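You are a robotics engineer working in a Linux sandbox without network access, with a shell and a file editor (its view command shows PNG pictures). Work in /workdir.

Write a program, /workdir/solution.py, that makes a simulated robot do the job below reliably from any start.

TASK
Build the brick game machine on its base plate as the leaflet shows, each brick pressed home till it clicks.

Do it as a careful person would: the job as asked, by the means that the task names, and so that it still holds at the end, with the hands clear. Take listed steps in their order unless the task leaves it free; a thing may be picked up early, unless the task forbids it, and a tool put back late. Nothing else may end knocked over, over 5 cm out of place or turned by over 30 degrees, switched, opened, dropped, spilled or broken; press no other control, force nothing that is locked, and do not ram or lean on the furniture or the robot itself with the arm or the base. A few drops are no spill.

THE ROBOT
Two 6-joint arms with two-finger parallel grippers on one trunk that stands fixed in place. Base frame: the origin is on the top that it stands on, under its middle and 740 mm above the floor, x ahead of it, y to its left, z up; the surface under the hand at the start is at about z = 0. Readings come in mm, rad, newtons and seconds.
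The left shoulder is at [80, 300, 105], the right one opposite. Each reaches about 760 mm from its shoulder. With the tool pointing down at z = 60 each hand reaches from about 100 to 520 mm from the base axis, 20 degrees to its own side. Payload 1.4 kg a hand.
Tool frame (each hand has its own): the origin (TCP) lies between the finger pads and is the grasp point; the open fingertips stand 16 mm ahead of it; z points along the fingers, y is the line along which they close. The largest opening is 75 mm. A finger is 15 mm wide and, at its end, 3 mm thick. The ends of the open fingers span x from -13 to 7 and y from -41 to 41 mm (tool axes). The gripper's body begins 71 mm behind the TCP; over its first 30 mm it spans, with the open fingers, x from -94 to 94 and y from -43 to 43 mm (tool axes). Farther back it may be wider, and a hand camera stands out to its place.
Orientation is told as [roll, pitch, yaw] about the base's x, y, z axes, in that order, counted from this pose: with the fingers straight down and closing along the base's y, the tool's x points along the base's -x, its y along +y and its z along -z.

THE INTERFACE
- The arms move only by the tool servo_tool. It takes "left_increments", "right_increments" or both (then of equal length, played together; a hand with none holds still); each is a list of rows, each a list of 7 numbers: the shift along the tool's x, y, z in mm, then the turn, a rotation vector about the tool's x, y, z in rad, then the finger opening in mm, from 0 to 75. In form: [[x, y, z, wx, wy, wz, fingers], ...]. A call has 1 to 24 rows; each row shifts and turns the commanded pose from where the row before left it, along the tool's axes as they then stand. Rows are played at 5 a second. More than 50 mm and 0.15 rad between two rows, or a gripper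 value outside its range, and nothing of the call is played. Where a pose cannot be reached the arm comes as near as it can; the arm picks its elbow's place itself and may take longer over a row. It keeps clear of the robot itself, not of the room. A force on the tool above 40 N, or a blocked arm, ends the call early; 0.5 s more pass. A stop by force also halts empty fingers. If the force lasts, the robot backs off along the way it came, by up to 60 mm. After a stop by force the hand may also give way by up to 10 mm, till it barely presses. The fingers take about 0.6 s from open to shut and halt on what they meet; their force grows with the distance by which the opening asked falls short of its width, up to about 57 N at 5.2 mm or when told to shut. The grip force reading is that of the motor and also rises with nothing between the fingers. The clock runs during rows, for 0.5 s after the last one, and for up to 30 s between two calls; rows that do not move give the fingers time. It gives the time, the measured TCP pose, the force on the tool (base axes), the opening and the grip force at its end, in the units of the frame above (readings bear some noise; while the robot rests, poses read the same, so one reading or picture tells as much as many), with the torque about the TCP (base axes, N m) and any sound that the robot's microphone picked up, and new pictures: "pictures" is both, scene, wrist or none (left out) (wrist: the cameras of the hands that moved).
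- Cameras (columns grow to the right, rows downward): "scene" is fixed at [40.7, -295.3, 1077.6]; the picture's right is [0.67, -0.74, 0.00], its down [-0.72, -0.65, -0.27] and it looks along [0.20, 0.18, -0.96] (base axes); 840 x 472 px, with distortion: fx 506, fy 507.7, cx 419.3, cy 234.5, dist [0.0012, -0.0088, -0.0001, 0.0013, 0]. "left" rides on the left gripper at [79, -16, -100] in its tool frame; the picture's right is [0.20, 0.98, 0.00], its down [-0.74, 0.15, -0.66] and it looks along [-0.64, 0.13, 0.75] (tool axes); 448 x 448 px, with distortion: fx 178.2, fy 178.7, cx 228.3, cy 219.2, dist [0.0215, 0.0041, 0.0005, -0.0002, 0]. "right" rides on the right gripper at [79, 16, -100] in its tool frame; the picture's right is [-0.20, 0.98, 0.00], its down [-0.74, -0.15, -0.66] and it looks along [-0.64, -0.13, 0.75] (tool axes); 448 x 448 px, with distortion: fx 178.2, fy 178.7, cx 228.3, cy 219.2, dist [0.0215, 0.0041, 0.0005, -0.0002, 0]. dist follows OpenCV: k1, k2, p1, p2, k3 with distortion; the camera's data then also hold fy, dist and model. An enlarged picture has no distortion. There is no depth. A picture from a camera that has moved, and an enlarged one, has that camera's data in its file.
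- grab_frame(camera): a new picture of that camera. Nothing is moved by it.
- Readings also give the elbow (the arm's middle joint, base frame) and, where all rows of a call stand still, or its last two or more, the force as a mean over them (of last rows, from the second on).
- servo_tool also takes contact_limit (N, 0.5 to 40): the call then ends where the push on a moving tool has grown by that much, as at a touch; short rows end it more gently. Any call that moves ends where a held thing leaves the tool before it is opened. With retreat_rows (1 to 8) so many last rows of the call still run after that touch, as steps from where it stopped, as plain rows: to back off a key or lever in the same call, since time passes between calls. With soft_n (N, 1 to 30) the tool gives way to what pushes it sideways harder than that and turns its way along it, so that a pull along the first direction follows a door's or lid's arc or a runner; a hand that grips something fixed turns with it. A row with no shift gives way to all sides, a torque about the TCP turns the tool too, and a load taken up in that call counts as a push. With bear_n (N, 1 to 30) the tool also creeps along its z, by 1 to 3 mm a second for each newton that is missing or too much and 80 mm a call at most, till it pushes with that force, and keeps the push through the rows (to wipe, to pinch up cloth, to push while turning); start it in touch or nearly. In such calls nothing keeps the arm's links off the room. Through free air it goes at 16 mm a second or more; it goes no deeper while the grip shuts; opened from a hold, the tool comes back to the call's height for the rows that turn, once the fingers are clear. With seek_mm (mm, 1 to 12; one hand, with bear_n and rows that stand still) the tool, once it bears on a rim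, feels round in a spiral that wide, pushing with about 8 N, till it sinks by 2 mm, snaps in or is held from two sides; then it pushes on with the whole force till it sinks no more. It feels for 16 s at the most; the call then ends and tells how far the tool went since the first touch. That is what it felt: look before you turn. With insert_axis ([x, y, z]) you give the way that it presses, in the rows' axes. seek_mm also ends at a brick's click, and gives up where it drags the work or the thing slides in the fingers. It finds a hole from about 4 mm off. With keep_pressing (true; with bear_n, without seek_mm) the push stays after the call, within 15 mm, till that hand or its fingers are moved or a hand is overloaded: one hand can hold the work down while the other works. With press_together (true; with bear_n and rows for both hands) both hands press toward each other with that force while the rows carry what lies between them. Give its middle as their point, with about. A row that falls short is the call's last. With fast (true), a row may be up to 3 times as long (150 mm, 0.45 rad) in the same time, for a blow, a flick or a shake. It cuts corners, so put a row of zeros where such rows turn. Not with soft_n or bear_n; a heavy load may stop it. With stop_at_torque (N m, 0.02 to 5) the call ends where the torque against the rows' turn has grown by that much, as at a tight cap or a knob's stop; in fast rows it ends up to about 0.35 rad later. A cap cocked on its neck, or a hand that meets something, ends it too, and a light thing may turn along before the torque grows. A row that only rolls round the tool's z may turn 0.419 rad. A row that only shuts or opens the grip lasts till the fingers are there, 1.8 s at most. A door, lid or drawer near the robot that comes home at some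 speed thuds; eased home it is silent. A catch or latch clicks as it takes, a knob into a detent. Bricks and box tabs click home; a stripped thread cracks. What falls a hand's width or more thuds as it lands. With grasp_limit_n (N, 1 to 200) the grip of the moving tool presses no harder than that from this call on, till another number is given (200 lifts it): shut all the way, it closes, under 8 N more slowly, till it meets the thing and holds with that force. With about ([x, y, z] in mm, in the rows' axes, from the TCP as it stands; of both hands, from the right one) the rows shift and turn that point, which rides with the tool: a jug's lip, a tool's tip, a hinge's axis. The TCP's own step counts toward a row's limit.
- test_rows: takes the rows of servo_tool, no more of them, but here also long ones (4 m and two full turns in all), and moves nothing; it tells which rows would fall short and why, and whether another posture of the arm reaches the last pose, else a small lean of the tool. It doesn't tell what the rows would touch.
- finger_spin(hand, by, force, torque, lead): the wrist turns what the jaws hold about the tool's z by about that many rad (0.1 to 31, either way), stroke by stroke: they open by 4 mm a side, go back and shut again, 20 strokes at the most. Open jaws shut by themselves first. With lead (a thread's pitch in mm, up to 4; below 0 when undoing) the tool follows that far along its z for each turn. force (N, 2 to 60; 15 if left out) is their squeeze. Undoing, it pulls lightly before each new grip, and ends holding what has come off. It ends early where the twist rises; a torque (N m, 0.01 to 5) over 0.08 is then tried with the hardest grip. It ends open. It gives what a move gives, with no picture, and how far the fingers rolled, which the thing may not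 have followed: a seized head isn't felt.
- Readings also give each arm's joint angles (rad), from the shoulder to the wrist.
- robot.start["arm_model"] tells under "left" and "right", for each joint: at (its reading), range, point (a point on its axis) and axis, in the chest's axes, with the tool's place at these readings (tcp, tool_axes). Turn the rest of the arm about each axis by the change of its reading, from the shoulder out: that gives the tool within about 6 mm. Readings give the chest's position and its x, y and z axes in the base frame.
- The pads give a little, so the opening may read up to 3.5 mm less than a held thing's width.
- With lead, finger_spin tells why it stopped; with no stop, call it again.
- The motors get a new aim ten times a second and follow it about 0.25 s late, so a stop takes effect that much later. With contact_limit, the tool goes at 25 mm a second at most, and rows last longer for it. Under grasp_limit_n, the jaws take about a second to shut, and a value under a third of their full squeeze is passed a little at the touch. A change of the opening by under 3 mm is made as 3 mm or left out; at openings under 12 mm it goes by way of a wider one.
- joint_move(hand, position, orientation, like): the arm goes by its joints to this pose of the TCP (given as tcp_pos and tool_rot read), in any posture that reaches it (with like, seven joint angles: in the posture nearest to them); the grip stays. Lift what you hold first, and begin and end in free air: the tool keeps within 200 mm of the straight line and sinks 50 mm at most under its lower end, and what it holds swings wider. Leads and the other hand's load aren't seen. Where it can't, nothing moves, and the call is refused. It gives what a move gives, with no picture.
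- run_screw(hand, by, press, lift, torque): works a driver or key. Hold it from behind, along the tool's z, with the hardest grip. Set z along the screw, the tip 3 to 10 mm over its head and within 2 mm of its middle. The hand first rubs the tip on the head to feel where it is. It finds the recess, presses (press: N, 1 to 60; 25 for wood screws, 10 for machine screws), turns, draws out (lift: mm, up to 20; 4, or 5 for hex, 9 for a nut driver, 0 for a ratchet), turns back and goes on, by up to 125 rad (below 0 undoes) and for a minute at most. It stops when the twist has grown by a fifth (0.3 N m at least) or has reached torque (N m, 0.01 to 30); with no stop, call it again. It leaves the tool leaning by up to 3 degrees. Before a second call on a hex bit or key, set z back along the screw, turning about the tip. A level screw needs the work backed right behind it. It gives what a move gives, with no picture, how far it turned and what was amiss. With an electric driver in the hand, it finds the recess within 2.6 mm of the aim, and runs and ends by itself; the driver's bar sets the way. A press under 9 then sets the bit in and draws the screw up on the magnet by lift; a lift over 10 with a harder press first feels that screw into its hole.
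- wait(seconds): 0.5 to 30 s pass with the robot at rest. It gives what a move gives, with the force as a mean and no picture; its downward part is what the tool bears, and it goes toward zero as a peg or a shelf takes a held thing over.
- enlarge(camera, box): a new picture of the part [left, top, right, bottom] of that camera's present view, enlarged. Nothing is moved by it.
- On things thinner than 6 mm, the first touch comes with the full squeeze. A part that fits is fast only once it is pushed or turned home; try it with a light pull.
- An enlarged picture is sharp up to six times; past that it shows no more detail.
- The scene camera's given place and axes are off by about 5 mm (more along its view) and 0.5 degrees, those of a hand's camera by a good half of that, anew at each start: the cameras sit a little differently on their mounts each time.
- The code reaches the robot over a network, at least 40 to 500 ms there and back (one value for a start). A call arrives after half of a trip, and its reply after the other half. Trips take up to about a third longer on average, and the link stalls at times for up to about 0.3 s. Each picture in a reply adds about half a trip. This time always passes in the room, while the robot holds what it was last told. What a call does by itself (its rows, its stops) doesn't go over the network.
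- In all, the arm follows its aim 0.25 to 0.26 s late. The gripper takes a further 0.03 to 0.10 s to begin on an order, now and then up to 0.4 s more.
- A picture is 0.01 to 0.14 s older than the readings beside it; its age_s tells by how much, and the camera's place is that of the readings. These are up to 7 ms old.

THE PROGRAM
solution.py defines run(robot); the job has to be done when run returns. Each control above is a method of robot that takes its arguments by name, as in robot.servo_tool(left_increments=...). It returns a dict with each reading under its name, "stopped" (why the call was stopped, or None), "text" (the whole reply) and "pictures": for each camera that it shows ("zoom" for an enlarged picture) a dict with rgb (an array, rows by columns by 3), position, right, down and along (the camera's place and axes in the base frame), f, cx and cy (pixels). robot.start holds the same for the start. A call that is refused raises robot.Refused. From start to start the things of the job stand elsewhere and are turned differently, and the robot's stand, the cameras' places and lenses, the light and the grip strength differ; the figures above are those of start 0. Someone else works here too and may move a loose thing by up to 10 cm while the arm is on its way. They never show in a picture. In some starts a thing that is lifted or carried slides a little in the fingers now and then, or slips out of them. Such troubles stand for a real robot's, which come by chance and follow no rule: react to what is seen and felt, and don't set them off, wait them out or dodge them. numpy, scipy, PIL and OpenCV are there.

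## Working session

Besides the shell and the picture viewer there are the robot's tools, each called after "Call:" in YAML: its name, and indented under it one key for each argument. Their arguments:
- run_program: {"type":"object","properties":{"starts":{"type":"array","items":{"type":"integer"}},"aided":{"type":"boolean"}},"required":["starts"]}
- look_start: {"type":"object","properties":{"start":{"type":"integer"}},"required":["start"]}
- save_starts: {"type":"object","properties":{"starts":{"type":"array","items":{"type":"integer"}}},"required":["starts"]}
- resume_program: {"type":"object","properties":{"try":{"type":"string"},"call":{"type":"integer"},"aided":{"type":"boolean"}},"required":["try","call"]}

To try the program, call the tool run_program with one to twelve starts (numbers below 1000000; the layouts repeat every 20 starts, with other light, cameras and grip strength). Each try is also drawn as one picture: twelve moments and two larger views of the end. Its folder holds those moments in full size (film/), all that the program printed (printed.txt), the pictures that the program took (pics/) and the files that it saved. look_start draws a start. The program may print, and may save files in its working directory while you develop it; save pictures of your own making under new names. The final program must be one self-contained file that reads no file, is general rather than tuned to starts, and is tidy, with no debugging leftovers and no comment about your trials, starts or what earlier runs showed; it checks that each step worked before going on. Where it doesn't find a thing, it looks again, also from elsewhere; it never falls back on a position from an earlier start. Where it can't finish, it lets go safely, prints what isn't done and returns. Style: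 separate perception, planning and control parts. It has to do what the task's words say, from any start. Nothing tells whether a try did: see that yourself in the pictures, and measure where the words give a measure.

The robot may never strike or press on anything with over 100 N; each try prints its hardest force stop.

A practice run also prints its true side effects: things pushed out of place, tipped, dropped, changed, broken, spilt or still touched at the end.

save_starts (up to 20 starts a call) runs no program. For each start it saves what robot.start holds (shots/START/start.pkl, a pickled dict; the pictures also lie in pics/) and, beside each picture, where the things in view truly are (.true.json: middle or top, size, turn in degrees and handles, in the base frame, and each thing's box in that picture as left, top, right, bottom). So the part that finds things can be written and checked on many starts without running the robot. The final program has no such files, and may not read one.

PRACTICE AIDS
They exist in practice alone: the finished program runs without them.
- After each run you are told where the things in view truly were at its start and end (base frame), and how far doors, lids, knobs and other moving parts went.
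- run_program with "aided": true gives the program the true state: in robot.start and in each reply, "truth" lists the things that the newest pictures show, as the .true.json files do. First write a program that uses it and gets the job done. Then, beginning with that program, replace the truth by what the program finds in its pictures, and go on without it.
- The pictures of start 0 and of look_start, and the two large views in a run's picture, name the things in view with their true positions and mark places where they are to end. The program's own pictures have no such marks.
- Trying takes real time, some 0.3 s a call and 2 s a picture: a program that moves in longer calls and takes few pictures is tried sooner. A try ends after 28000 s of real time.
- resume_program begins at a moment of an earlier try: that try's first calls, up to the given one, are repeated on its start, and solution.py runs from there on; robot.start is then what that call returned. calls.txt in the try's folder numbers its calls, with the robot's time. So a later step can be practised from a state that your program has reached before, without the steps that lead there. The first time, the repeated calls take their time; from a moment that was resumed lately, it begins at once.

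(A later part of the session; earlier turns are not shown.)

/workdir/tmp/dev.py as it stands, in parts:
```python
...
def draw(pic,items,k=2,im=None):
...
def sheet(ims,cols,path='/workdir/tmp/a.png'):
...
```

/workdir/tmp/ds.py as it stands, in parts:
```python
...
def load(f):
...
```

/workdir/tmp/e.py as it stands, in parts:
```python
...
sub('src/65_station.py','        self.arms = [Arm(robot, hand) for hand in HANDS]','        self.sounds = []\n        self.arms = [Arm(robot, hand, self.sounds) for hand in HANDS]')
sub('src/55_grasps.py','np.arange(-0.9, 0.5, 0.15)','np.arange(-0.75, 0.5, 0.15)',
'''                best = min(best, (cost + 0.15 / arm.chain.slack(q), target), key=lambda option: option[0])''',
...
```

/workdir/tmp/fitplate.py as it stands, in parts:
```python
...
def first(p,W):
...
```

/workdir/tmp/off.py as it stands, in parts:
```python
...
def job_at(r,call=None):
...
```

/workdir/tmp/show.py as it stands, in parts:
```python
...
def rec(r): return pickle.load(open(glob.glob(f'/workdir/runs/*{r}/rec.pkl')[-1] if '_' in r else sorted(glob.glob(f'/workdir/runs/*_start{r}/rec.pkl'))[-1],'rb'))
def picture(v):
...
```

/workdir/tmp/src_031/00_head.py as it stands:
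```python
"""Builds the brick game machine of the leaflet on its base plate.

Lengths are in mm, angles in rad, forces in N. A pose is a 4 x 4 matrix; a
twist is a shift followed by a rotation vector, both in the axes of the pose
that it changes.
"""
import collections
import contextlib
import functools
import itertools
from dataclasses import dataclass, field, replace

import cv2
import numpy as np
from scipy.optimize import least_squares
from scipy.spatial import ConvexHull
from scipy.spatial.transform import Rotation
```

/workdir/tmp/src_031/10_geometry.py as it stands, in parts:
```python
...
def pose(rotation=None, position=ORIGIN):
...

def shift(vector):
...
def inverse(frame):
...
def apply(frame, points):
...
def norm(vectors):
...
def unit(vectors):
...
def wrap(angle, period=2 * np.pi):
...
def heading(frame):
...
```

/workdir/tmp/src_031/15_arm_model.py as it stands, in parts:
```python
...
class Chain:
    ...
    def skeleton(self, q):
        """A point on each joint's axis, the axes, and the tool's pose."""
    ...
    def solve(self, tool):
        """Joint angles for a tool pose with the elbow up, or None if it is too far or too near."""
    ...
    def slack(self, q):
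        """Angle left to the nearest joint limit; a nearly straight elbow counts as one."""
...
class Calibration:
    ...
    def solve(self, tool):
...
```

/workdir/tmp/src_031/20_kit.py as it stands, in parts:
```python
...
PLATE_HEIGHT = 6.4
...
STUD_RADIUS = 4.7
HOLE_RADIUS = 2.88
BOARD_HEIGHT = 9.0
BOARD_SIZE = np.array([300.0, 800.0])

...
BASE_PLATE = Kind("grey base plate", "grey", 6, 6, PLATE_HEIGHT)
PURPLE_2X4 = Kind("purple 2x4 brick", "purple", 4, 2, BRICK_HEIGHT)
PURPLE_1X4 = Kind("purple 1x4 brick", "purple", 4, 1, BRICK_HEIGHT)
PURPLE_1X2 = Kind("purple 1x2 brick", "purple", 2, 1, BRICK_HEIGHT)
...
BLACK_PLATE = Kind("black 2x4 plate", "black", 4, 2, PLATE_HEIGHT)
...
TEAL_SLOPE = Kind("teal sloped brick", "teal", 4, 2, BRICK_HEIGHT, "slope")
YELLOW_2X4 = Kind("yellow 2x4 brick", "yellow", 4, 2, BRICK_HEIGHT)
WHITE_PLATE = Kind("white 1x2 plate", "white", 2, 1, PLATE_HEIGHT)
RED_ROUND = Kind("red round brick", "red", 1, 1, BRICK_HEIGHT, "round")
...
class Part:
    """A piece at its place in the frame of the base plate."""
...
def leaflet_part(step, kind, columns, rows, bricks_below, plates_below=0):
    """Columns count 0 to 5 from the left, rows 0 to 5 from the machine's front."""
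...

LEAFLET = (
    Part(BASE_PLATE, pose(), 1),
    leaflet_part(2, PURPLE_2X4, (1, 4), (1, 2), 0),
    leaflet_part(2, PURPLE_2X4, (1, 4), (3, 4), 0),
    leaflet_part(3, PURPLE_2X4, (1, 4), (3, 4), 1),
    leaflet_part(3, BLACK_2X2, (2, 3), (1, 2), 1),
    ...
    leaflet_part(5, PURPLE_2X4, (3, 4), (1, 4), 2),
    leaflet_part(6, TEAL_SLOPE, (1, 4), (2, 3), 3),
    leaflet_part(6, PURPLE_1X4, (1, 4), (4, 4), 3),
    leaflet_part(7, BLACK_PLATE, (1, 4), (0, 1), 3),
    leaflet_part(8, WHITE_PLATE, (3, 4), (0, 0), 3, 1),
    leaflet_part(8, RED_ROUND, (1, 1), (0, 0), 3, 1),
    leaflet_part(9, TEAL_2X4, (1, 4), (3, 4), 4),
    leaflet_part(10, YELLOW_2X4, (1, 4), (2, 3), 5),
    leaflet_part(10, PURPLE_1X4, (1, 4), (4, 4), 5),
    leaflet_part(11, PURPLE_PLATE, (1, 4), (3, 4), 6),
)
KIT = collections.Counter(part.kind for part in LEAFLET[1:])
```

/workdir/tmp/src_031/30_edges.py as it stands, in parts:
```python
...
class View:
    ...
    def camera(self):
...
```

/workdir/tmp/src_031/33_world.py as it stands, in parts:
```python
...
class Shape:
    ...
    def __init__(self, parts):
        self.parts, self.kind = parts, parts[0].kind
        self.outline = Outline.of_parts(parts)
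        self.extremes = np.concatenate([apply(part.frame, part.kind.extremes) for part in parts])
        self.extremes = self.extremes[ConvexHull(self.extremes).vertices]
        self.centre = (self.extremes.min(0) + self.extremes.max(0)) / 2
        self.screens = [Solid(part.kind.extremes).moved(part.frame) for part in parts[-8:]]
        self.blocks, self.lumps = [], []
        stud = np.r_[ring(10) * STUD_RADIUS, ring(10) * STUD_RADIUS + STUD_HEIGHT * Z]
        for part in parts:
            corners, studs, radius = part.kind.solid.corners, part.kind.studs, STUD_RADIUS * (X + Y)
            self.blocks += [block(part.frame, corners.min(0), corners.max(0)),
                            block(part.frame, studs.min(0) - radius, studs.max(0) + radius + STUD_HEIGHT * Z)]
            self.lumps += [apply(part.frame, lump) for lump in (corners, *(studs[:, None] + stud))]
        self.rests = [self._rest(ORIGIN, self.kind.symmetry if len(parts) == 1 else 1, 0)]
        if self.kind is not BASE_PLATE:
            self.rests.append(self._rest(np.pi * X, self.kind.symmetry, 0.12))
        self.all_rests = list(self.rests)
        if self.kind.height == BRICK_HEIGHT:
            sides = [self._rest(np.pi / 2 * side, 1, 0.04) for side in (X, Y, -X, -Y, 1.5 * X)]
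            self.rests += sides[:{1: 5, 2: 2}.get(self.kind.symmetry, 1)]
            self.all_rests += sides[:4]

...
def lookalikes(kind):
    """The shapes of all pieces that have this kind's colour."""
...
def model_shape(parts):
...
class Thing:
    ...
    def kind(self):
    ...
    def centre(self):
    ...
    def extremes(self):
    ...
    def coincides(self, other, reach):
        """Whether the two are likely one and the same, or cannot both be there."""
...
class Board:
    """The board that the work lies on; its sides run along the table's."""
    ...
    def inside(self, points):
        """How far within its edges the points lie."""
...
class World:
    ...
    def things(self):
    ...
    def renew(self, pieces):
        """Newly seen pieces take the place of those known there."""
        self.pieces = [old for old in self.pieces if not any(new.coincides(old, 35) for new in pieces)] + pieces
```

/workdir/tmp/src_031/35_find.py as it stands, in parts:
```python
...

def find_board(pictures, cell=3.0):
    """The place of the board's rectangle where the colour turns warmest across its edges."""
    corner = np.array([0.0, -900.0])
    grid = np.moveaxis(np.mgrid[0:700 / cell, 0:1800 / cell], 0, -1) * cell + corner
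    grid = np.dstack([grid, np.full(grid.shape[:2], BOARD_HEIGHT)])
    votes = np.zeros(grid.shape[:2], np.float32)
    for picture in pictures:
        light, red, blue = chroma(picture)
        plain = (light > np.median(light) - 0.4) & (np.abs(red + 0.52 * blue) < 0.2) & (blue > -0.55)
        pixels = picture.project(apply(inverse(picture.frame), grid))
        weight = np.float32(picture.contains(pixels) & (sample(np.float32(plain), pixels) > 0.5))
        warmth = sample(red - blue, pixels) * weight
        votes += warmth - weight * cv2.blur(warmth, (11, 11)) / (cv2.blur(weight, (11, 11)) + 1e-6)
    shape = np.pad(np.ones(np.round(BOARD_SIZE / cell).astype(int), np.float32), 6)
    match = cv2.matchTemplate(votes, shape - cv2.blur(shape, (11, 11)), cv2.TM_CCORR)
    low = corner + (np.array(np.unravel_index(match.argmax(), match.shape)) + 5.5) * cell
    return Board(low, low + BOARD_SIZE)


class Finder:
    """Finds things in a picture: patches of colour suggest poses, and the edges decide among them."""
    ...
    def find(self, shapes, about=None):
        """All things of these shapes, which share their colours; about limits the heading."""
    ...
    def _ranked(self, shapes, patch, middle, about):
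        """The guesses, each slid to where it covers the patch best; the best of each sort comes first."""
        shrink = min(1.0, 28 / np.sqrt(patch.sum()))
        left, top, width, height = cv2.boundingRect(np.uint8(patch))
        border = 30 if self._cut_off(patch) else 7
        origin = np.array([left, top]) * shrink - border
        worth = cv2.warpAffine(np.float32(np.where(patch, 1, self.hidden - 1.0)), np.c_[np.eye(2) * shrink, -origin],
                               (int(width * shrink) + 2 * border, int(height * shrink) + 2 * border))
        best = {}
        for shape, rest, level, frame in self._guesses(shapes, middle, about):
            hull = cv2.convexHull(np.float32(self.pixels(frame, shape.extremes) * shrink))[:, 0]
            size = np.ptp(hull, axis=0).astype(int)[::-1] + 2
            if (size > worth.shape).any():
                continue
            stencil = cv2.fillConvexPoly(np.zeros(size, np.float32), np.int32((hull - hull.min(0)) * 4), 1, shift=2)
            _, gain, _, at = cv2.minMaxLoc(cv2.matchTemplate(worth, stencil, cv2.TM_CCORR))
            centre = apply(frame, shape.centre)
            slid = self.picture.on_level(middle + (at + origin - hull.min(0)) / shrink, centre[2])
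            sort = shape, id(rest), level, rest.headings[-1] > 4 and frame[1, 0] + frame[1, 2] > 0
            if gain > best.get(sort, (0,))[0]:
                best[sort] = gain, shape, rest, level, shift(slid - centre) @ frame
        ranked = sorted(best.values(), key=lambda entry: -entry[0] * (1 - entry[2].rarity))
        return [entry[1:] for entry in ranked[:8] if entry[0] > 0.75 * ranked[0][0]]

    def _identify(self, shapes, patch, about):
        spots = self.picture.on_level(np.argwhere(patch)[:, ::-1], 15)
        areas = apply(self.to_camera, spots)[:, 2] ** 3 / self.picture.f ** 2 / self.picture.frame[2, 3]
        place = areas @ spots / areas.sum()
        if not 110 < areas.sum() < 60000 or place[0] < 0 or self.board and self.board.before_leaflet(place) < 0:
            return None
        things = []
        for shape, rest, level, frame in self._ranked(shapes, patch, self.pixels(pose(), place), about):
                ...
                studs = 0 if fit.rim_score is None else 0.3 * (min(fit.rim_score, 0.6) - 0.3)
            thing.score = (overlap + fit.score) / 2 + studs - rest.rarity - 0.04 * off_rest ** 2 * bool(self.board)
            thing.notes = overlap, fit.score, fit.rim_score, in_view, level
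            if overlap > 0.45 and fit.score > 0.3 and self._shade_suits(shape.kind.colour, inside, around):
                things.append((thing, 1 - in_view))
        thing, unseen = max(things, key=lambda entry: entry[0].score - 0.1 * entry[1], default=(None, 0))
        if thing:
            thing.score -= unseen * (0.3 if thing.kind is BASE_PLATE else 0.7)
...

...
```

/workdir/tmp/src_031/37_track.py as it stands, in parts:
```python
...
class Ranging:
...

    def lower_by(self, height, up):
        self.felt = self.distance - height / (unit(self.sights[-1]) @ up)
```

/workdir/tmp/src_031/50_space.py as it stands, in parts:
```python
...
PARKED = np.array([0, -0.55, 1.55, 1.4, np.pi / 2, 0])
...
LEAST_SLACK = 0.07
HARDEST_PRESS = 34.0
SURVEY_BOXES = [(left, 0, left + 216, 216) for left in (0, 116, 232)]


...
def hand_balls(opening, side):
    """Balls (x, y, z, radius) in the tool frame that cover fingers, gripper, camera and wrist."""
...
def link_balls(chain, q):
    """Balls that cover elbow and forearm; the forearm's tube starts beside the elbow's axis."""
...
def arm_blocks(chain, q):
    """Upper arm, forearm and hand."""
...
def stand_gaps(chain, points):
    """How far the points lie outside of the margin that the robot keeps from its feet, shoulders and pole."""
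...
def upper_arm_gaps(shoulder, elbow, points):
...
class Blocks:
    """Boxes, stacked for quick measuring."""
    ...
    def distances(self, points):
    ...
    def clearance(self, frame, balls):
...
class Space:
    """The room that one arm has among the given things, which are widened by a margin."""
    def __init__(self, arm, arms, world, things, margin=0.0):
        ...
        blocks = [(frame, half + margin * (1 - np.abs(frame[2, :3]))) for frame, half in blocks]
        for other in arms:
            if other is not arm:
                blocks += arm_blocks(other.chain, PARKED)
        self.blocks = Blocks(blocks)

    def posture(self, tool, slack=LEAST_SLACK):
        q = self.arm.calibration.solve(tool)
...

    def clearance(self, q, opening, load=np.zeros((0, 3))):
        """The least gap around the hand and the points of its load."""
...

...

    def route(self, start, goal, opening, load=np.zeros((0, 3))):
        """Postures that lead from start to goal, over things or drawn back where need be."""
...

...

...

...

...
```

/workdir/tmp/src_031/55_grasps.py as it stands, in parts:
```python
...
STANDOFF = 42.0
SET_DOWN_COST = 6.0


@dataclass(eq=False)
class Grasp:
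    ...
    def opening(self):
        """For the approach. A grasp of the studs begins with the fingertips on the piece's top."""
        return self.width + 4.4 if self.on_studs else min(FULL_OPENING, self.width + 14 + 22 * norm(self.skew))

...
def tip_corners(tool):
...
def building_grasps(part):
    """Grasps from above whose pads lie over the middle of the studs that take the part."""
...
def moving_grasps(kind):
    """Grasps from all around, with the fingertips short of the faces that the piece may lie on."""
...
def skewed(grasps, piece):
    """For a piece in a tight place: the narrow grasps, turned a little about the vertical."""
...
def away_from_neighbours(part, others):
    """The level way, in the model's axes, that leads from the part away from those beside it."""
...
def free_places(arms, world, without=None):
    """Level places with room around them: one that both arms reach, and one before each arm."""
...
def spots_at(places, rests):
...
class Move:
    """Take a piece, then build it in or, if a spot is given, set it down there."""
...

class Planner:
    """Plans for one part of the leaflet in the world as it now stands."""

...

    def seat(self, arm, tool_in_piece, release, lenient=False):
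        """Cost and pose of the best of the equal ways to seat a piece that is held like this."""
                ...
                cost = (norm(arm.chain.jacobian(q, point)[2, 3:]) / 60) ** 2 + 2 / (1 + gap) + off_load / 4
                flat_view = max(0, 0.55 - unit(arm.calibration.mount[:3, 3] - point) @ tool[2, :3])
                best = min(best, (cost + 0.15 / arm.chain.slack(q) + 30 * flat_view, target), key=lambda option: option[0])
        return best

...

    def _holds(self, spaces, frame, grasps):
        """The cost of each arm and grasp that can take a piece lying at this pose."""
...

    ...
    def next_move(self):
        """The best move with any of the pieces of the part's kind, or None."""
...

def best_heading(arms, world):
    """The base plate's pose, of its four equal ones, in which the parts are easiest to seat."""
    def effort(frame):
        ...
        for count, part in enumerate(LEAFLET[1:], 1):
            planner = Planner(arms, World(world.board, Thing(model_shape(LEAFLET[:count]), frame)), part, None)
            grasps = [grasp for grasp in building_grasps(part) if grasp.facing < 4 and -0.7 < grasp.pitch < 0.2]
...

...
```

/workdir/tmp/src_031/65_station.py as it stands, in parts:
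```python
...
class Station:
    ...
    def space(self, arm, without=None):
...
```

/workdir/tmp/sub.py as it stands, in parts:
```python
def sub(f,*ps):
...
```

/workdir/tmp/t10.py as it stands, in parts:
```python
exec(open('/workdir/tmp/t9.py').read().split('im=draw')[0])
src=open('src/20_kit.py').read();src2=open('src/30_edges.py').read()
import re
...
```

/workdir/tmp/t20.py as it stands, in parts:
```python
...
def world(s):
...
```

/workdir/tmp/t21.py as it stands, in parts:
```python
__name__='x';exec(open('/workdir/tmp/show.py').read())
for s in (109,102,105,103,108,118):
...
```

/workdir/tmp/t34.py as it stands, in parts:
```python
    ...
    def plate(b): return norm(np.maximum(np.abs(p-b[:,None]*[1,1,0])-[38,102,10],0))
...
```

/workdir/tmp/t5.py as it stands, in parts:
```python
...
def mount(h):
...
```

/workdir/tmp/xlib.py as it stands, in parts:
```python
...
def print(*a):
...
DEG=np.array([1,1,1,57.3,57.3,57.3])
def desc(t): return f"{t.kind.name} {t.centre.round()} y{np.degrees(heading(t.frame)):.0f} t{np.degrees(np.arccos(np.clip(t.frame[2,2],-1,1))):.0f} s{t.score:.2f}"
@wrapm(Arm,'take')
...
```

View /workdir/tmp/a.png

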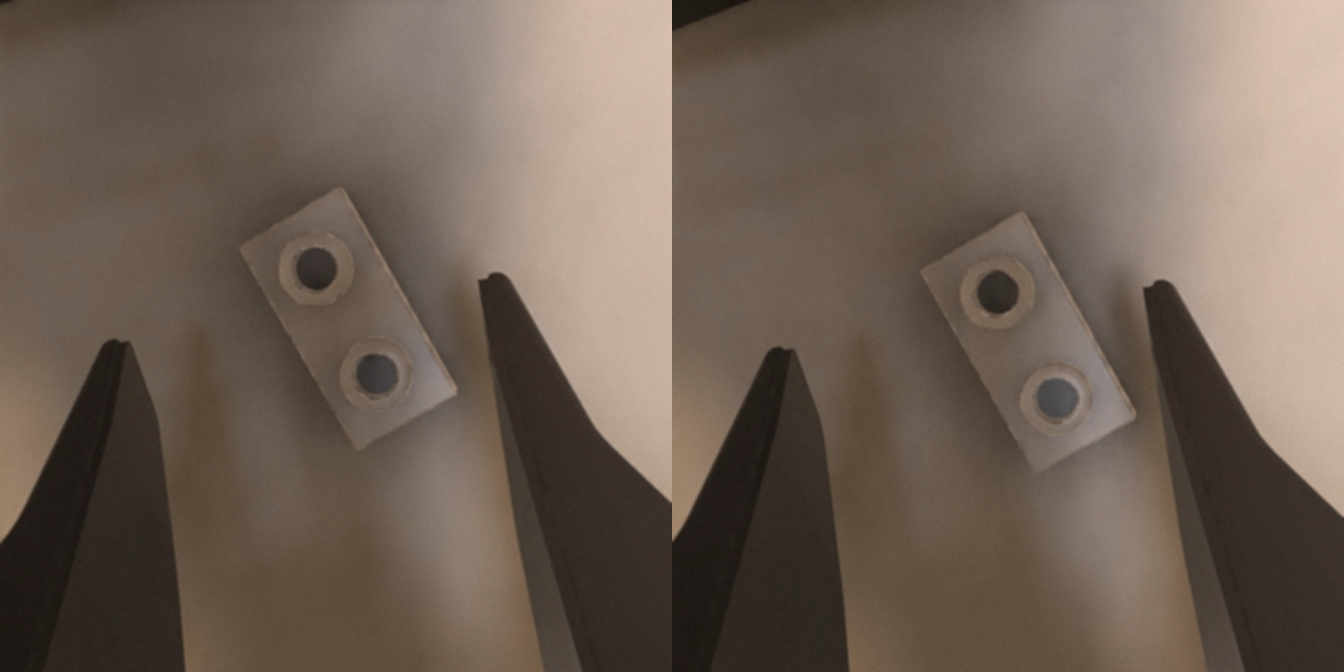

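```bash
cd /workdir && cat tmp/show.py | cut -c1-220; cat tmp/dev.py | head; grep -h "t1[67][0-9] \|t180" runs/031*/dev.txt | grep -v PICK | cut -c1-150 | head -20; grep -c . /dev/null; grep -n "t1[67][0-9] \|t180" runs/031*/dev.txt | cut -d: -f1 | uniq -c
```

```text
exec(open('/workdir/tmp/dev.py').read())
KN={k.name:k for k in KIT}
def rec(r): return pickle.load(open(glob.glob(f'/workdir/runs/*{r}/rec.pkl')[-1] if '_' in r else sorted(glob.glob(f'/workdir/runs/*_start{r}/rec.pkl'))[-1],'rb'))
def picture(v):
    d=dict(v['data']);d['rgb']=cv2.imdecode(d['rgb'],1)
    return Picture(d,v['camera'],[s.moved(inverse(v['mount'])) for s in finger_solids(v['opening'])])
def shape_of(f): return piece_shape(KN[f[1]]) if f[1] in KN else model_shape(LEAFLET[:f[2]])
if __name__=='__main__':
    ims=[];k=1.5 if len(sys.argv)<4 else 1 if len(sys.argv)<6 else .7
    for a in sys.argv[1:]:
        r,i=a.split(':');R=rec(r);raw=i.endswith('r');i=int(i.rstrip('r'));p=picture(R['views'][i]);I=inverse(p.frame)
        F={f[1]:f for f in sorted(R['fits'],key=lambda f:f[6]) if f[0]==i and not raw}
        ims.append(draw(p,[(shape_of(f).outline,I@f[5],p.screens+[Solid(x).moved(I) for x in f[7]],(0,255,0) if f[1] in KN else (0,0,255)) for f in F.values()],k))
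    sheet(ims,min(3 if k>.9 else 4,len(ims)))
import os;os.environ["OMP_NUM_THREADS"]=os.environ["OPENBLAS_NUM_THREADS"]="1"
import glob,sys,pickle,time
for _f in sorted(glob.glob('/workdir/src/[0-8]*.py')): exec(compile(open(_f).read(),_f,'exec'))
np.set_printoptions(precision=2,suppress=True,linewidth=200)
def draw(pic,items,k=2,im=None):
    if im is None: im=cv2.resize(pic.rgb[...,::-1],None,fx=k,fy=k,interpolation=cv2.INTER_CUBIC)
    for o,T,scr,c in items:
        for u in pic.project(apply(T,o.points[o.visible(T,scr)])):
            cv2.circle(im,tuple(int(x) for x in np.clip(((u+.5)*k-.5)*16,-1e5,1e5)),10,c,-1,cv2.LINE_AA,4)
    return im
[627 c365 v102]   found ['purple 1x4 brick [ 255. -125.   21.] y0 t0 s0.86', 'purple 1x2 brick [ 192. -287.    7.] y-95 t89 s0.74', 'black 2x4 plate [
[1568 c1024 v302]   found ['black 2x4 plate [ 383. -100.   12.] y93 t178 s0.76']
[1952 c1302 v353]   found ['red round brick [149.  -3.   8.] y2 t179 s0.77']
[1985 c1304 v354]   found ['red round brick [149.  -4.   9.] y-1 t179 s0.78']
[173 c92 v39]    black 2x4 plate [ 402. -220.   11.] y127 t180 s0.82
[1080 c843 v257]   found ['black 2x4 plate [ 403. -221.   12.] y127 t179 s0.73']
[1859 c1242 v394]   found ['purple 2x4 plate [269.  49.  14.] y134 t180 s0.46']
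[583 c447 v130]   found ['purple 1x2 brick [ 160. -307.   10.] y61 t179 s0.57']
[709 c420 v137]   found ['purple 1x2 brick [290.  40.  21.] y150 t180 s0.80']
[2044 c1260 v384]   found ['white 1x2 plate [ 144. -289.    5.] y12 t178 s0.73']
[646 c435 v133]   found ['purple 1x2 brick [249. 118.  17.] y148 t179 s0.74']
[409 c233 v81]   found ['purple 2x4 brick [204. 237.  10.] y133 t179 s0.76']
[1119 c788 v194]   found ['purple 2x4 brick [199. 238.  12.] y133 t179 s0.85']
[2002 c1491 v302]   found ['red round brick [137. -42.   9.] y6 t179 s0.75']
0
      5 runs/031_start220/dev.txt
      2 runs/031_start222/dev.txt
      1 runs/031_start223/dev.txt
      1 runs/031_start224/dev.txt
      2 runs/031_start230/dev.txt
      1 runs/031_start234/dev.txt
      2 runs/031_start236/dev.txt
      5 runs/031_start237/dev.txt
```

```bash
cd /workdir && cat > tmp/t52.py <<'E'
exec(open('/workdir/tmp/show.py').read().split("if __name__")[0])
import re
src=open('/workdir/src/35_find.py').read().replace("        thing, unseen = max(things","        ALL.append([t for t,_ in things])\n        thing, unseen = max(things")
ALL=[];exec(src)
def desc(t): return f"{t.kind.name} {t.centre.round()} y{np.degrees(heading(t.frame)):.0f} t{np.degrees(np.arccos(np.clip(t.frame[2,2],-1,1))):.0f} s{t.score:.2f}"
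C=[('234',384,WHITE_PLATE),('220',302,BLACK_PLATE),('220',353,RED_ROUND),('222',257,BLACK_PLATE),('230',137,PURPLE_1X2),('236',133,PURPLE_1X2),('237',194,PURPLE_2X4),('237',302,RED_ROUND)]
ims=[]
for r,i,k in C:
    try:R=rec(r)
    except Exception as e:print(r,e);continue
    v=R['views'][i];p=picture(v);ALL.clear();B=Board(v['board'],v['board']+BOARD_SIZE)
    F=Finder(p,B).find(lookalikes(k));print(r,i,[desc(t) for t in F])
    for A in ALL:
        if any(t.frame[2,2]<-.9 for t in A):
            for t in sorted(A,key=lambda t:-t.score)[:4]:print('     ',desc(t),np.round([x or -1 for x in t.notes],2))
    ims.append(draw(p,[(t.shape.outline,inverse(p.frame)@t.frame,p.screens,(0,255,0)) for t in F],.75))
sheet(ims,4)
E
python3 tmp/t52.py
```

```text
234 384 ['white 1x2 plate [ 144. -289.    5.] y12 t178 s0.72']
      white 1x2 plate [ 144. -289.   10.] y12 t1 s0.73 [ 0.94  0.65  0.44  0.98 -1.  ]
      white 1x2 plate [ 144. -289.    5.] y12 t178 s0.72 [ 0.94  0.78 -1.    0.98 -1.  ]
220 302 []
220 353 ['red round brick [149.  -3.   8.] y3 t179 s0.77']
      red round brick [149.  -3.   8.] y3 t179 s0.77 [ 0.93  0.89 -1.    1.   -1.  ]
      red round brick [149.  -3.  13.] y6 t1 s0.76 [ 0.93  0.73  0.24  1.   -1.  ]
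222 257 ['black 2x2 brick [28. 23. 16.] y-43 t91 s-0.01', 'black 2x4 plate [340. -82.  14.] y5 t1 s0.34']
      black 2x2 brick [31. 16. 11.] y45 t178 s0.33 [ 0.56  0.35 -1.    0.5  -1.  ]
      black 2x2 brick [28. 23. 16.] y-43 t91 s-0.01 [ 0.61  0.42 -1.    0.31 -1.  ]
      black 2x4 plate [338. -81.  14.] y5 t179 s0.77 [ 0.93  0.85 -1.    0.44  9.  ]
      black 2x2 brick [327. -78.  25.] y5 t90 s0.61 [ 0.79  0.5  -1.    0.25  9.  ]
      black 2x2 brick [327. -82.  21.] y4 t0 s0.56 [0.8  0.49 0.12 0.38 9.  ]
      black 2x2 brick [322. -78.  20.] y6 t179 s0.53 [ 0.81  0.5  -1.    0.62  9.  ]
230 137 ['purple 1x2 brick [290.  40.  21.] y150 t180 s0.81']
      purple 1x2 brick [290.  40.  21.] y150 t180 s0.81 [ 0.98  0.89 -1.    1.    9.  ]
      purple 1x2 brick [290.  40.  25.] y150 t0 s0.76 [0.98 0.7  0.38 1.   9.  ]
      purple 1x2 brick [293.  38.  18.] y-165 t90 s0.68 [ 0.79  0.77 -1.    1.    9.  ]
      purple 1x2 brick [297.  36.  18.] y-168 t90 s0.65 [ 0.74  0.77 -1.    1.    9.  ]
236 133 ['purple 1x2 brick [249. 118.  21.] y148 t1 s0.74']
      purple 1x2 brick [249. 118.  21.] y148 t1 s0.74 [0.86 0.71 0.39 1.   9.  ]
      purple 1x2 brick [249. 118.  17.] y148 t179 s0.74 [ 0.87  0.89 -1.    1.    9.  ]
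      purple 1x2 brick [247. 122.  28.] y-98 t90 s0.60 [ 0.68  0.62 -1.    1.    9.  ]
      purple 1x2 brick [247. 122.  30.] y-85 t90 s0.52 [ 0.72  0.51 -1.    1.    9.  ]
237 194 ['purple 2x4 brick [199. 238.  12.] y133 t179 s0.85']
      purple 2x4 brick [199. 238.  12.] y133 t179 s0.85 [ 0.99  0.94 -1.    1.   -1.  ]
      purple 2x4 brick [199. 237.  16.] y133 t1 s0.80 [ 0.99  0.73  0.54  1.   -1.  ]
      purple 2x4 brick [195. 235.  12.] y133 t90 s0.63 [ 0.79  0.61 -1.    1.   -1.  ]
      purple 2x4 brick [193. 233.  12.] y-47 t90 s0.60 [ 0.72  0.61 -1.    1.   -1.  ]
237 302 ['red round brick [137. -42.   9.] y4 t179 s0.75']
      red round brick [137. -42.   9.] y4 t179 s0.75 [ 0.92  0.83 -1.    1.   -1.  ]
      red round brick [137. -42.  13.] y6 t1 s0.74 [ 0.92  0.71  0.2   1.   -1.  ]
```

View /workdir/tmp/a.png

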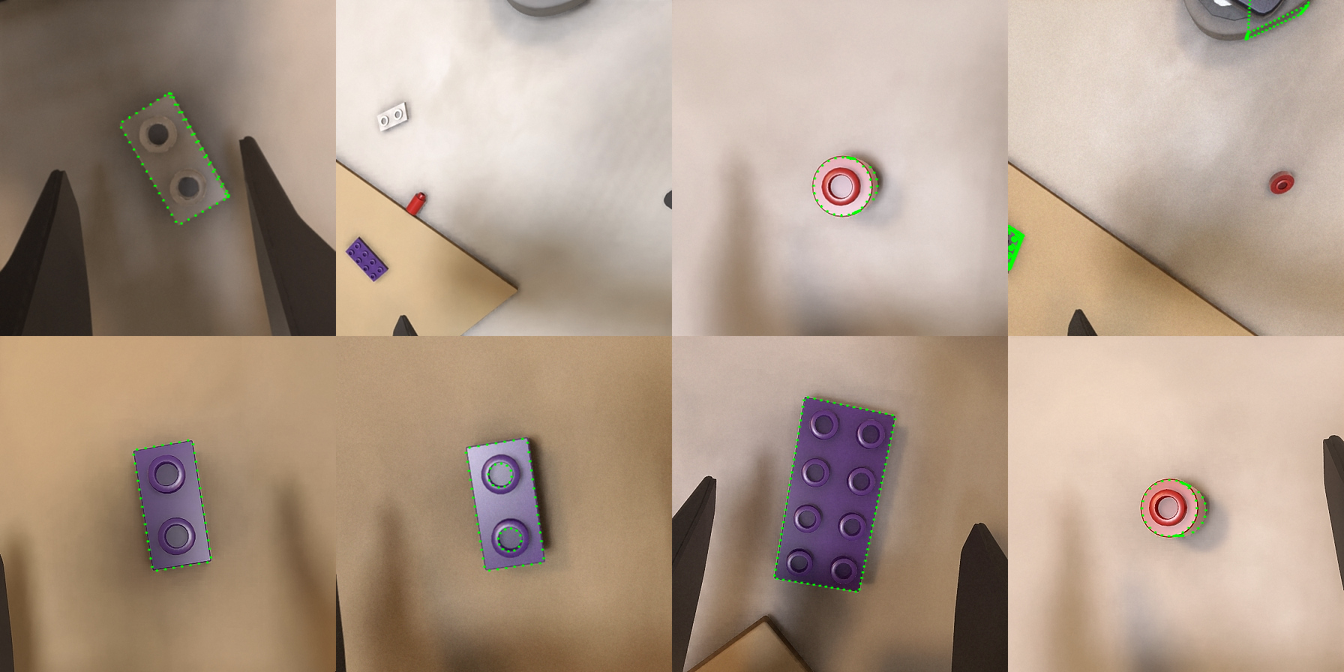

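```bash
cd /workdir && for r in 233 234 220 222 223 225 226 230 231 236 237; do echo $r $(grep -h "black 2x4 plate" runs/031_start$r/dev.txt | grep -v "PRINT\|FINGERTIP\|SEATED" | sed -e 's/.*black 2x4 plate//' -e "s/'.*//" | cut -c1-40 | head -4) "|" $(grep -c search_table runs/031_start$r/dev.txt); done; cat > tmp/t53.py <<'E'
exec(open('/workdir/tmp/off.py').read())
j=job_at('234',1000);w=j.world
print([desc(p) for p in w.pieces]);w.model.shape=model_shape(LEAFLET[:11])
print(Planner(j.arms,w,LEAFLET[11],collections.Counter()).next_move())
E
python3 tmp/t53.py | cut -c1-600
```

```text
233 [ 422. -238. 11.] y-2 t0 s0.88 [ 425. -238. 13.] y-2 t0 s0.71 [ 424. -237. 12.] y-2 t2 s0.76 [ 422. -234. 8.] y-2 t1 s0.86 | 3
234 [ 475. -464. 10.] y164 t1 s0.83 [ 474. -466. 10.] y164 t1 s0.56 [ 475. -464. 12.] y164 t1 s0.76 [ 476. -466. 10.] y164 t0 s0.85 | 3
220 [ 383. -102. 13.] y92 t0 s0.85 [ 380. -100. 14.] y93 t0 s0.54 [ 380. -101. 10.] y92 t179 s0.81 [ 383. -100. 12.] y93 t178 s0.76 | 1
222 [ 402. -220. 11.] y127 t180 s0.82 [ 403. -221. 12.] y127 t179 s0.73 [ 402. -218. 12.] y127 t0 s0.86 [ 407. -218. 12.] y127 t1 s0.76 | 1
223 [ 402. -182. 12.] y173 t1 s0.89 [ 402. -182. 12.] y173 t1 s0.89 right [ 400. -180. 12.] y173 t1 s0.82 | 1
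225 [350. -68. 12.] y92 t0 s0.93 [350. -68. 12.] y92 t0 s0.93 right cos [349. -66. 12.] y92 t0 s0.93 | 0
226 [ 332. -309. 15.] y9 t1 s0.82 [ 332. -309. 15.] y9 t1 s0.82 right c [ 330. -309. 13.] y10 t1 s0.91 [493. -91. 8.] y90 t151 s0.40 | 0
230 [ 437. -375. 13.] y96 t1 s0.96 [ 437. -375. 13.] y96 t1 s0.96 right [ 435. -375. 13.] y95 t1 s0.94 | 0
231 [ 323. -206. 15.] y64 t1 s0.82 [ 321. -208. 12.] y64 t1 s0.73 [ 321. -208. 12.] y64 t1 s0.73 right [ 323. -208. 13.] y63 t0 s0.88 | 0
236 [ 290. -335. 13.] y90 t0 s0.86 [ 290. -335. 13.] y90 t0 s0.86 right [ 291. -335. 14.] y90 t0 s0.90 | 0
237 [ 335. -371. 16.] y73 t1 s0.89 [ 335. -371. 16.] y73 t1 s0.89 right [ 336. -373. 14.] y73 t0 s0.93 | 0
['teal 2x4 brick [ 391. -313.   20.] y3 t1 s0.80', 'purple 1x4 brick [  94. -519.   12.] y128 t1 s0.80', 'purple 2x4 plate [365. 182.  14.] y43 t14 s0.80', 'red round brick [ 253. -155.   21.] y-2 t0 s0.80', 'purple 1x4 brick [200. -21.   9.] y-96 t90 s0.80', 'black 2x4 plate [ 475. -464.   10.] y164 t1 s0.80', 'yellow 2x4 brick [ 355. -476.   20.] y77 t1 s0.80', 'white 1x2 plate [ 146. -291.    7.] y12 t1 s0.80']
None
```

```bash
cd /workdir && cat >> tmp/t53.py <<'E'
p=[p for p in w.pieces if p.kind is BLACK_PLATE][0];print('board',w.board.low,w.board.high,p.extremes.min(0),p.extremes.max(0))
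for a in j.arms[1:]:
    sp=Space(a,j.arms,w,[t for t in w.things if t is not p],2.)
    for g in building_grasps(LEAFLET[11]):
        T=p.frame@g.tool;q=sp.posture(T);q2=sp.posture(shift(42*Z)@T)
        if q is None or q2 is None:continue
        if g.pitch in sorted({x.pitch for x in building_grasps(LEAFLET[11])})[::3]:print(g.facing,round(g.pitch,2),round(tip_corners(T)[:,2].min(),1),np.round([sp.clearance(q,g.opening),sp.clearance(a.calibration.solve(shift(3*Z)@T),g.opening),sp.clearance(q2,g.opening)],1))
E
python3 tmp/t53.py | tail -n +3 | cut -c1-200
```

```text
board [ 223.5 -622.5] [523.5 177.5] [ 439.97 -488.23    4.53] [ 509.61 -440.46   15.77]
1 -0.75 6.4 [-3.   0.  23.3]
1 -0.75 6.6 [-2.8  0.2 19.1]
1 -0.3 6.4 [-3.   0.  34.1]
1 -0.3 6.6 [-2.8  0.2 29.1]
1 0.15 6.3 [-3.1 -0.1 38.9]
1 0.15 6.5 [-2.9  0.1 39.1]
2 -0.75 6.5 [-2.8  0.2 39.2]
2 -0.75 6.5 [-2.8  0.2 39.2]
2 -0.3 6.5 [-2.8  0.2 26. ]
2 -0.3 6.5 [-2.8  0.2 26. ]
3 -0.3 6.3 [-3.1 -0.1 28.3]
3 -0.3 6.5 [-2.9  0.1 24.1]
3 0.15 6.4 [-3.   0.   9.7]
3 0.15 6.6 [-4.9 -4.2  5.5]
```

```bash
cd /workdir && cat > tmp/e1.py <<'E'
import sys;sys.path.insert(0,'tmp')
from sub import sub
sub('src/00_head.py','import itertools\n','import itertools\nimport re\n')
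sub('src/20_kit.py',
'''LEAFLET = (
    Part(BASE_PLATE, pose(), 1),
    leaflet_part(2, PURPLE_2X4, (1, 4), (1, 2), 0),
    leaflet_part(2, PURPLE_2X4, (1, 4), (3, 4), 0),
''','''# Within a step the rear piece comes first, so that the front one does not hide it from the camera.
LEAFLET = (
    Part(BASE_PLATE, pose(), 1),
    leaflet_part(2, PURPLE_2X4, (1, 4), (3, 4), 0),
    leaflet_part(2, PURPLE_2X4, (1, 4), (1, 2), 0),
''',
'''    leaflet_part(6, TEAL_SLOPE, (1, 4), (2, 3), 3),
    leaflet_part(6, PURPLE_1X4, (1, 4), (4, 4), 3),
''','''    leaflet_part(6, PURPLE_1X4, (1, 4), (4, 4), 3),
    leaflet_part(6, TEAL_SLOPE, (1, 4), (2, 3), 3),
''',
'''    leaflet_part(10, YELLOW_2X4, (1, 4), (2, 3), 5),
    leaflet_part(10, PURPLE_1X4, (1, 4), (4, 4), 5),
''','''    leaflet_part(10, PURPLE_1X4, (1, 4), (4, 4), 5),
    leaflet_part(10, YELLOW_2X4, (1, 4), (2, 3), 5),
''')
sub('src/33_world.py','self.kind.symmetry, 0.12))','self.kind.symmetry, 0.2))',
'''        self.pieces = [old for old in self.pieces if not any(new.coincides(old, 35) for new in pieces)] + pieces
''','''        self.pieces = [old for old in self.pieces if not any(new.coincides(old, 35) for new in pieces)] + pieces

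    def settle(self):
        """Raises pieces that seem sunk into table or board, as a picture shows distance poorly."""
        for piece in self.pieces:
            points = piece.extremes
            depth = (BOARD_HEIGHT * (self.board.inside(points) > 6) - points[:, 2]).max()
            piece.frame = shift(max(depth, 0) * Z) @ piece.frame
''')
sub('src/35_find.py',
'''def find_board(pictures, cell=3.0):
    """The place of the board's rectangle where the colour turns warmest across its edges."""''',
'''def find_board(pictures, plate, cell=3.0):
    """The board's rectangle around the base plate, placed where the colour turns warmest across its edges."""''',
'''    low = corner + (np.array(np.unravel_index(match.argmax(), match.shape)) + 5.5) * cell
''','''    lows = corner + (np.indices(match.shape).reshape(2, -1).T + 5.5) * cell
    around_plate = (np.abs(lows + BOARD_SIZE / 2 - plate.centre[:2]) < BOARD_SIZE * [0.5, 0.25]).all(1)
    low = lows[np.where(around_plate, match.ravel(), -np.inf).argmax()]
''',
"+ studs - rest.rarity - 0.04","+ studs - rest.rarity / 2 - 0.04",
'''                things.append((thing, 1 - in_view))
        thing, unseen = max(things, key=lambda entry: entry[0].score - 0.1 * entry[1], default=(None, 0))
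''','''                things.append((thing.score - rest.rarity / 2 - 0.1 * (1 - in_view), thing, 1 - in_view))
        _, thing, unseen = max(things, key=lambda entry: entry[0], default=(0, None, 0))
''',
"-entry[0] * (1 - entry[2].rarity))","-entry[0] * (1 - entry[2].rarity / 2))")
sub('src/37_track.py',
('    def lower_by(self',None),
'''    def felt_higher(self, held, height, up):
        """The pose of a piece whose touch has shown it to be so much higher than it was seen."""
        sight = unit(held.centre - self.eye)
        self.felt = self.distance + height / (sight @ up)
        return shift(self.eye + sight * self.felt - held.centre) @ held.frame


def likeliest_offset(failures):
    """Where a piece should seem to be to meet its studs, given where it seemed to be when it did not."""
    def meets(gaps):
        return 1 / (1 + np.exp((norm(gaps) - STUD_CAPTURE) / 0.15))

    offsets = np.mgrid[-12:13, -12:13].reshape(2, -1).T * 0.15
    belief = (1 + (norm(offsets) / 0.7) ** 2) ** -3
    for failure in failures:
        belief *= 1 - 0.85 * meets(offsets - failure)
    return offsets[(meets(offsets[:, None] - offsets) @ belief).argmax()]
''')
sub('src/20_kit.py','HOLE_RADIUS = 2.88\n','HOLE_RADIUS = 2.88\nSTUD_CAPTURE = 0.85\n')
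sub('src/50_space.py',
('        for other in arms:\n            if other is not arm:\n                blocks +=','    def posture(self'),
'''        self.room = Blocks(blocks)
        self.other_arm = Blocks([each for other in arms if other is not arm for each in arm_blocks(other.chain, PARKED)])

''',
('    def clearance(self, q, opening','    def route('),
'''    def clearance(self, q, opening, load=NO_LOAD):
        return min(self.room_clearance(q, opening, load), self.own_clearance(q, opening))

    def room_clearance(self, q, opening, load=NO_LOAD):
        """The least gap between the surroundings and the arm with the points of its load."""
        balls = np.r_[hand_balls(round(opening), self.arm.side), np.c_[load, np.zeros(len(load))]]
        return min(self.room.clearance(self.arm.calibration.tool(q), balls),
                   self.room.clearance(pose(), link_balls(self.arm.chain, q)))

    def own_clearance(self, q, opening):
        """Roughly how much hand and forearm have to spare before the robot stops them short of itself."""
        chain, hand = self.arm.chain, hand_balls(round(opening), self.arm.side)
        (_, shoulder, elbow, *_), _, tool = chain.skeleton(q)
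        points, radii = np.split(np.r_[np.c_[apply(tool, hand[:, :3]), hand[:, 3]], link_balls(chain, q)[2:]], [3], 1)
        gaps = np.minimum(stand_gaps(chain, points), self.other_arm.distances(points)) - radii[:, 0]
        return min(gaps.min(), (upper_arm_gaps(shoulder, elbow, points[:len(hand)]) - hand[:, 3]).min())

''',
'load=np.zeros((0, 3))','load=NO_LOAD',
'HARDEST_PRESS = 34.0\n','HARDEST_PRESS = 34.0\nNO_LOAD = np.zeros((0, 3))\n')
sub('src/55_grasps.py',
'SET_DOWN_COST = 6.0\n','SET_DOWN_COST = 6.0\nEASY_COST = 13.0\n',
'self.width + 4.4 if','self.width + 4 if',
('class Planner:','    def seat('),
'''def cheapest_first(moves):
    return sorted((move for move in moves if move.cost < np.inf), key=lambda move: move.cost)


def least_cost(moves):
    return min((move.cost for move in moves), default=np.inf)


class Planner:
    """Plans for one part of the leaflet in the world as it now stands. Moves like those tried before cost more."""

    def __init__(self, arms, world, part, tried=()):
        self.arms, self.world, self.part, self.kind, self.tried = arms, world, part, part.kind, tried
        self.exact = {arm: Space(arm, arms, world, world.things) for arm in arms}
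        self.open_side = away_from_neighbours(part, world.model.shape.parts)
        self.building_cost = functools.cache(self._building_cost)

''',
'''                flat_view = max(0, 0.55 - unit(arm.calibration.mount[:3, 3] - point) @ tool[2, :3])
                best = min(best, (cost + 0.15 / arm.chain.slack(q) + 30 * flat_view, target), key=lambda option: option[0])
''','''                to_eye = (target @ tool_in_piece)[:3, :3] @ unit(arm.calibration.mount[:3, 3] - point)
                poor_view = 30 * max(0, 0.55 - to_eye[2]) + 5 * max(0, -to_eye @ self.open_side)
                best = min(best, (cost + 0.15 / arm.chain.slack(q) + poor_view, target), key=lambda option: option[0])
''',
('    def _holds(self','def best_heading'),
'''    def _handicap(self, arm, grasp, frame):
        likeness = [(0.4 + 0.6 * np.exp(-(wrap(move.grasp.pitch - grasp.pitch) / 0.3) ** 2))
                    * (1 if norm(move.piece.frame[:3, 3] - frame[:3, 3]) < 30 else 0.6)
                    for move in self.tried if move.arm is arm and move.grasp.facing == grasp.facing]
        return sum(likeness) ** 2

    def _hold_cost(self, space, frame, grasp):
        tool, opening = frame @ grasp.tool, grasp.opening
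        lean, roll = 1 + tool[2, 2], abs(tool[2, 1])
        if lean > 0.5 or roll > (0.2 if self.kind.form == "round" else 0.47) or grasp.on_studs and frame[2, 2] < 0.995:
            return np.inf
        q, above = space.posture(tool), space.posture(shift(STANDOFF * Z) @ tool)
        if q is None or above is None or space.room_clearance(q, opening) < -3:
            return np.inf
        gap = space.room_clearance(space.arm.calibration.solve(shift(3 * Z) @ tool), opening)
        own_gap = min(space.own_clearance(q, opening), space.own_clearance(above, opening))
        if gap < 0.5 or own_gap < -10 or space.room_clearance(above, opening) < 3:
            return np.inf
        awkward = 4 * lean + roll * (30 if self.kind.height == PLATE_HEIGHT else 8) + 8 * norm(grasp.skew)
        cramped = 6 / (1 + gap) + max(0, 25 - own_gap) / 2.5 + 0.1 / space.arm.chain.slack(q)
        return awkward + cramped + self._handicap(space.arm, grasp, frame)

    def _holds(self, spaces, frame, grasps):
        """The cost of each arm and grasp that can take a piece lying at this pose."""
        costs = {(space.arm, grasp): self._hold_cost(space, frame, grasp) for space in spaces for grasp in grasps}
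        return {hold: cost for hold, cost in costs.items() if cost < np.inf}

    def _direct(self, spaces, piece):
        holds = self._holds(spaces, piece.frame, building_grasps(self.part))
        return [Move(cost + self.building_cost(*hold), piece, *hold) for hold, cost in holds.items()]

    def _by_way_of_table(self, spaces, piece):
        """The first moves of series that set the piece down once, twice or three times before it is built in."""
        def first_moves(holds, goals):
            for (arm, grasp), cost in holds.items():
                options = [(to_go + there_cost + 20 * wrap(grasp.pitch - other.pitch) ** 2, spot)
                           for to_go, spot, there in goals for (other_arm, other), there_cost in there.items()
                           if arm is other_arm and grasp.facing == other.facing and abs(wrap(grasp.pitch - other.pitch)) < 0.36]
                to_go, spot = min(options, key=lambda option: option[0], default=(np.inf, None))
                yield Move(cost + SET_DOWN_COST + to_go, piece, arm, grasp, spot)

        places, grasps = free_places(self.arms, self.world, piece), moving_grasps(self.kind)
        start = self._holds(spaces, piece.frame, grasps + skewed(grasps, piece))
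        goals = [(least_cost(self._direct(spaces, Thing(piece.shape, spot))), spot)
                 for spot in spots_at(places, piece.shape.rests[:1])]
        goals = [(cost, spot, self._holds(spaces, spot, grasps)) for cost, spot in goals if cost < np.inf]
        yield list(first_moves(start, goals))
        if start:
            stops = [(spot, self._holds(spaces, spot, grasps)) for spot in spots_at(places, piece.shape.all_rests)]
            for _ in range(2):
                goals = [(least_cost(first_moves(holds, goals)), spot, holds) for spot, holds in stops]
                yield list(first_moves(start, goals))

    def moves(self):
        """Moves with any of the pieces of the part's kind, the best first."""
        spaces = {piece: [Space(arm, self.arms, self.world, [t for t in self.world.things if t is not piece], 2.0)
                          for arm in self.arms] for piece in self.world.pieces if piece.kind is self.kind}
        direct = {piece: self._direct(spaces[piece], piece) for piece in spaces}
        yield from cheapest_first(move for moves in direct.values() for move in moves if move.cost <= EASY_COST)
        for piece in sorted(direct, key=lambda piece: least_cost(direct[piece])):
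            others = [move for move in direct[piece] if move.cost > EASY_COST]
            for detours in self._by_way_of_table(spaces[piece], piece):
                yield from cheapest_first(others + detours)
                others = []


''',
', frame)), part, None)',', frame)), part)')
E
python3 tmp/e1.py && grep -n "space.blocks\|\.blocks\.clear" src/*.py tmp/xlib.py
```

```text
(no output)
```

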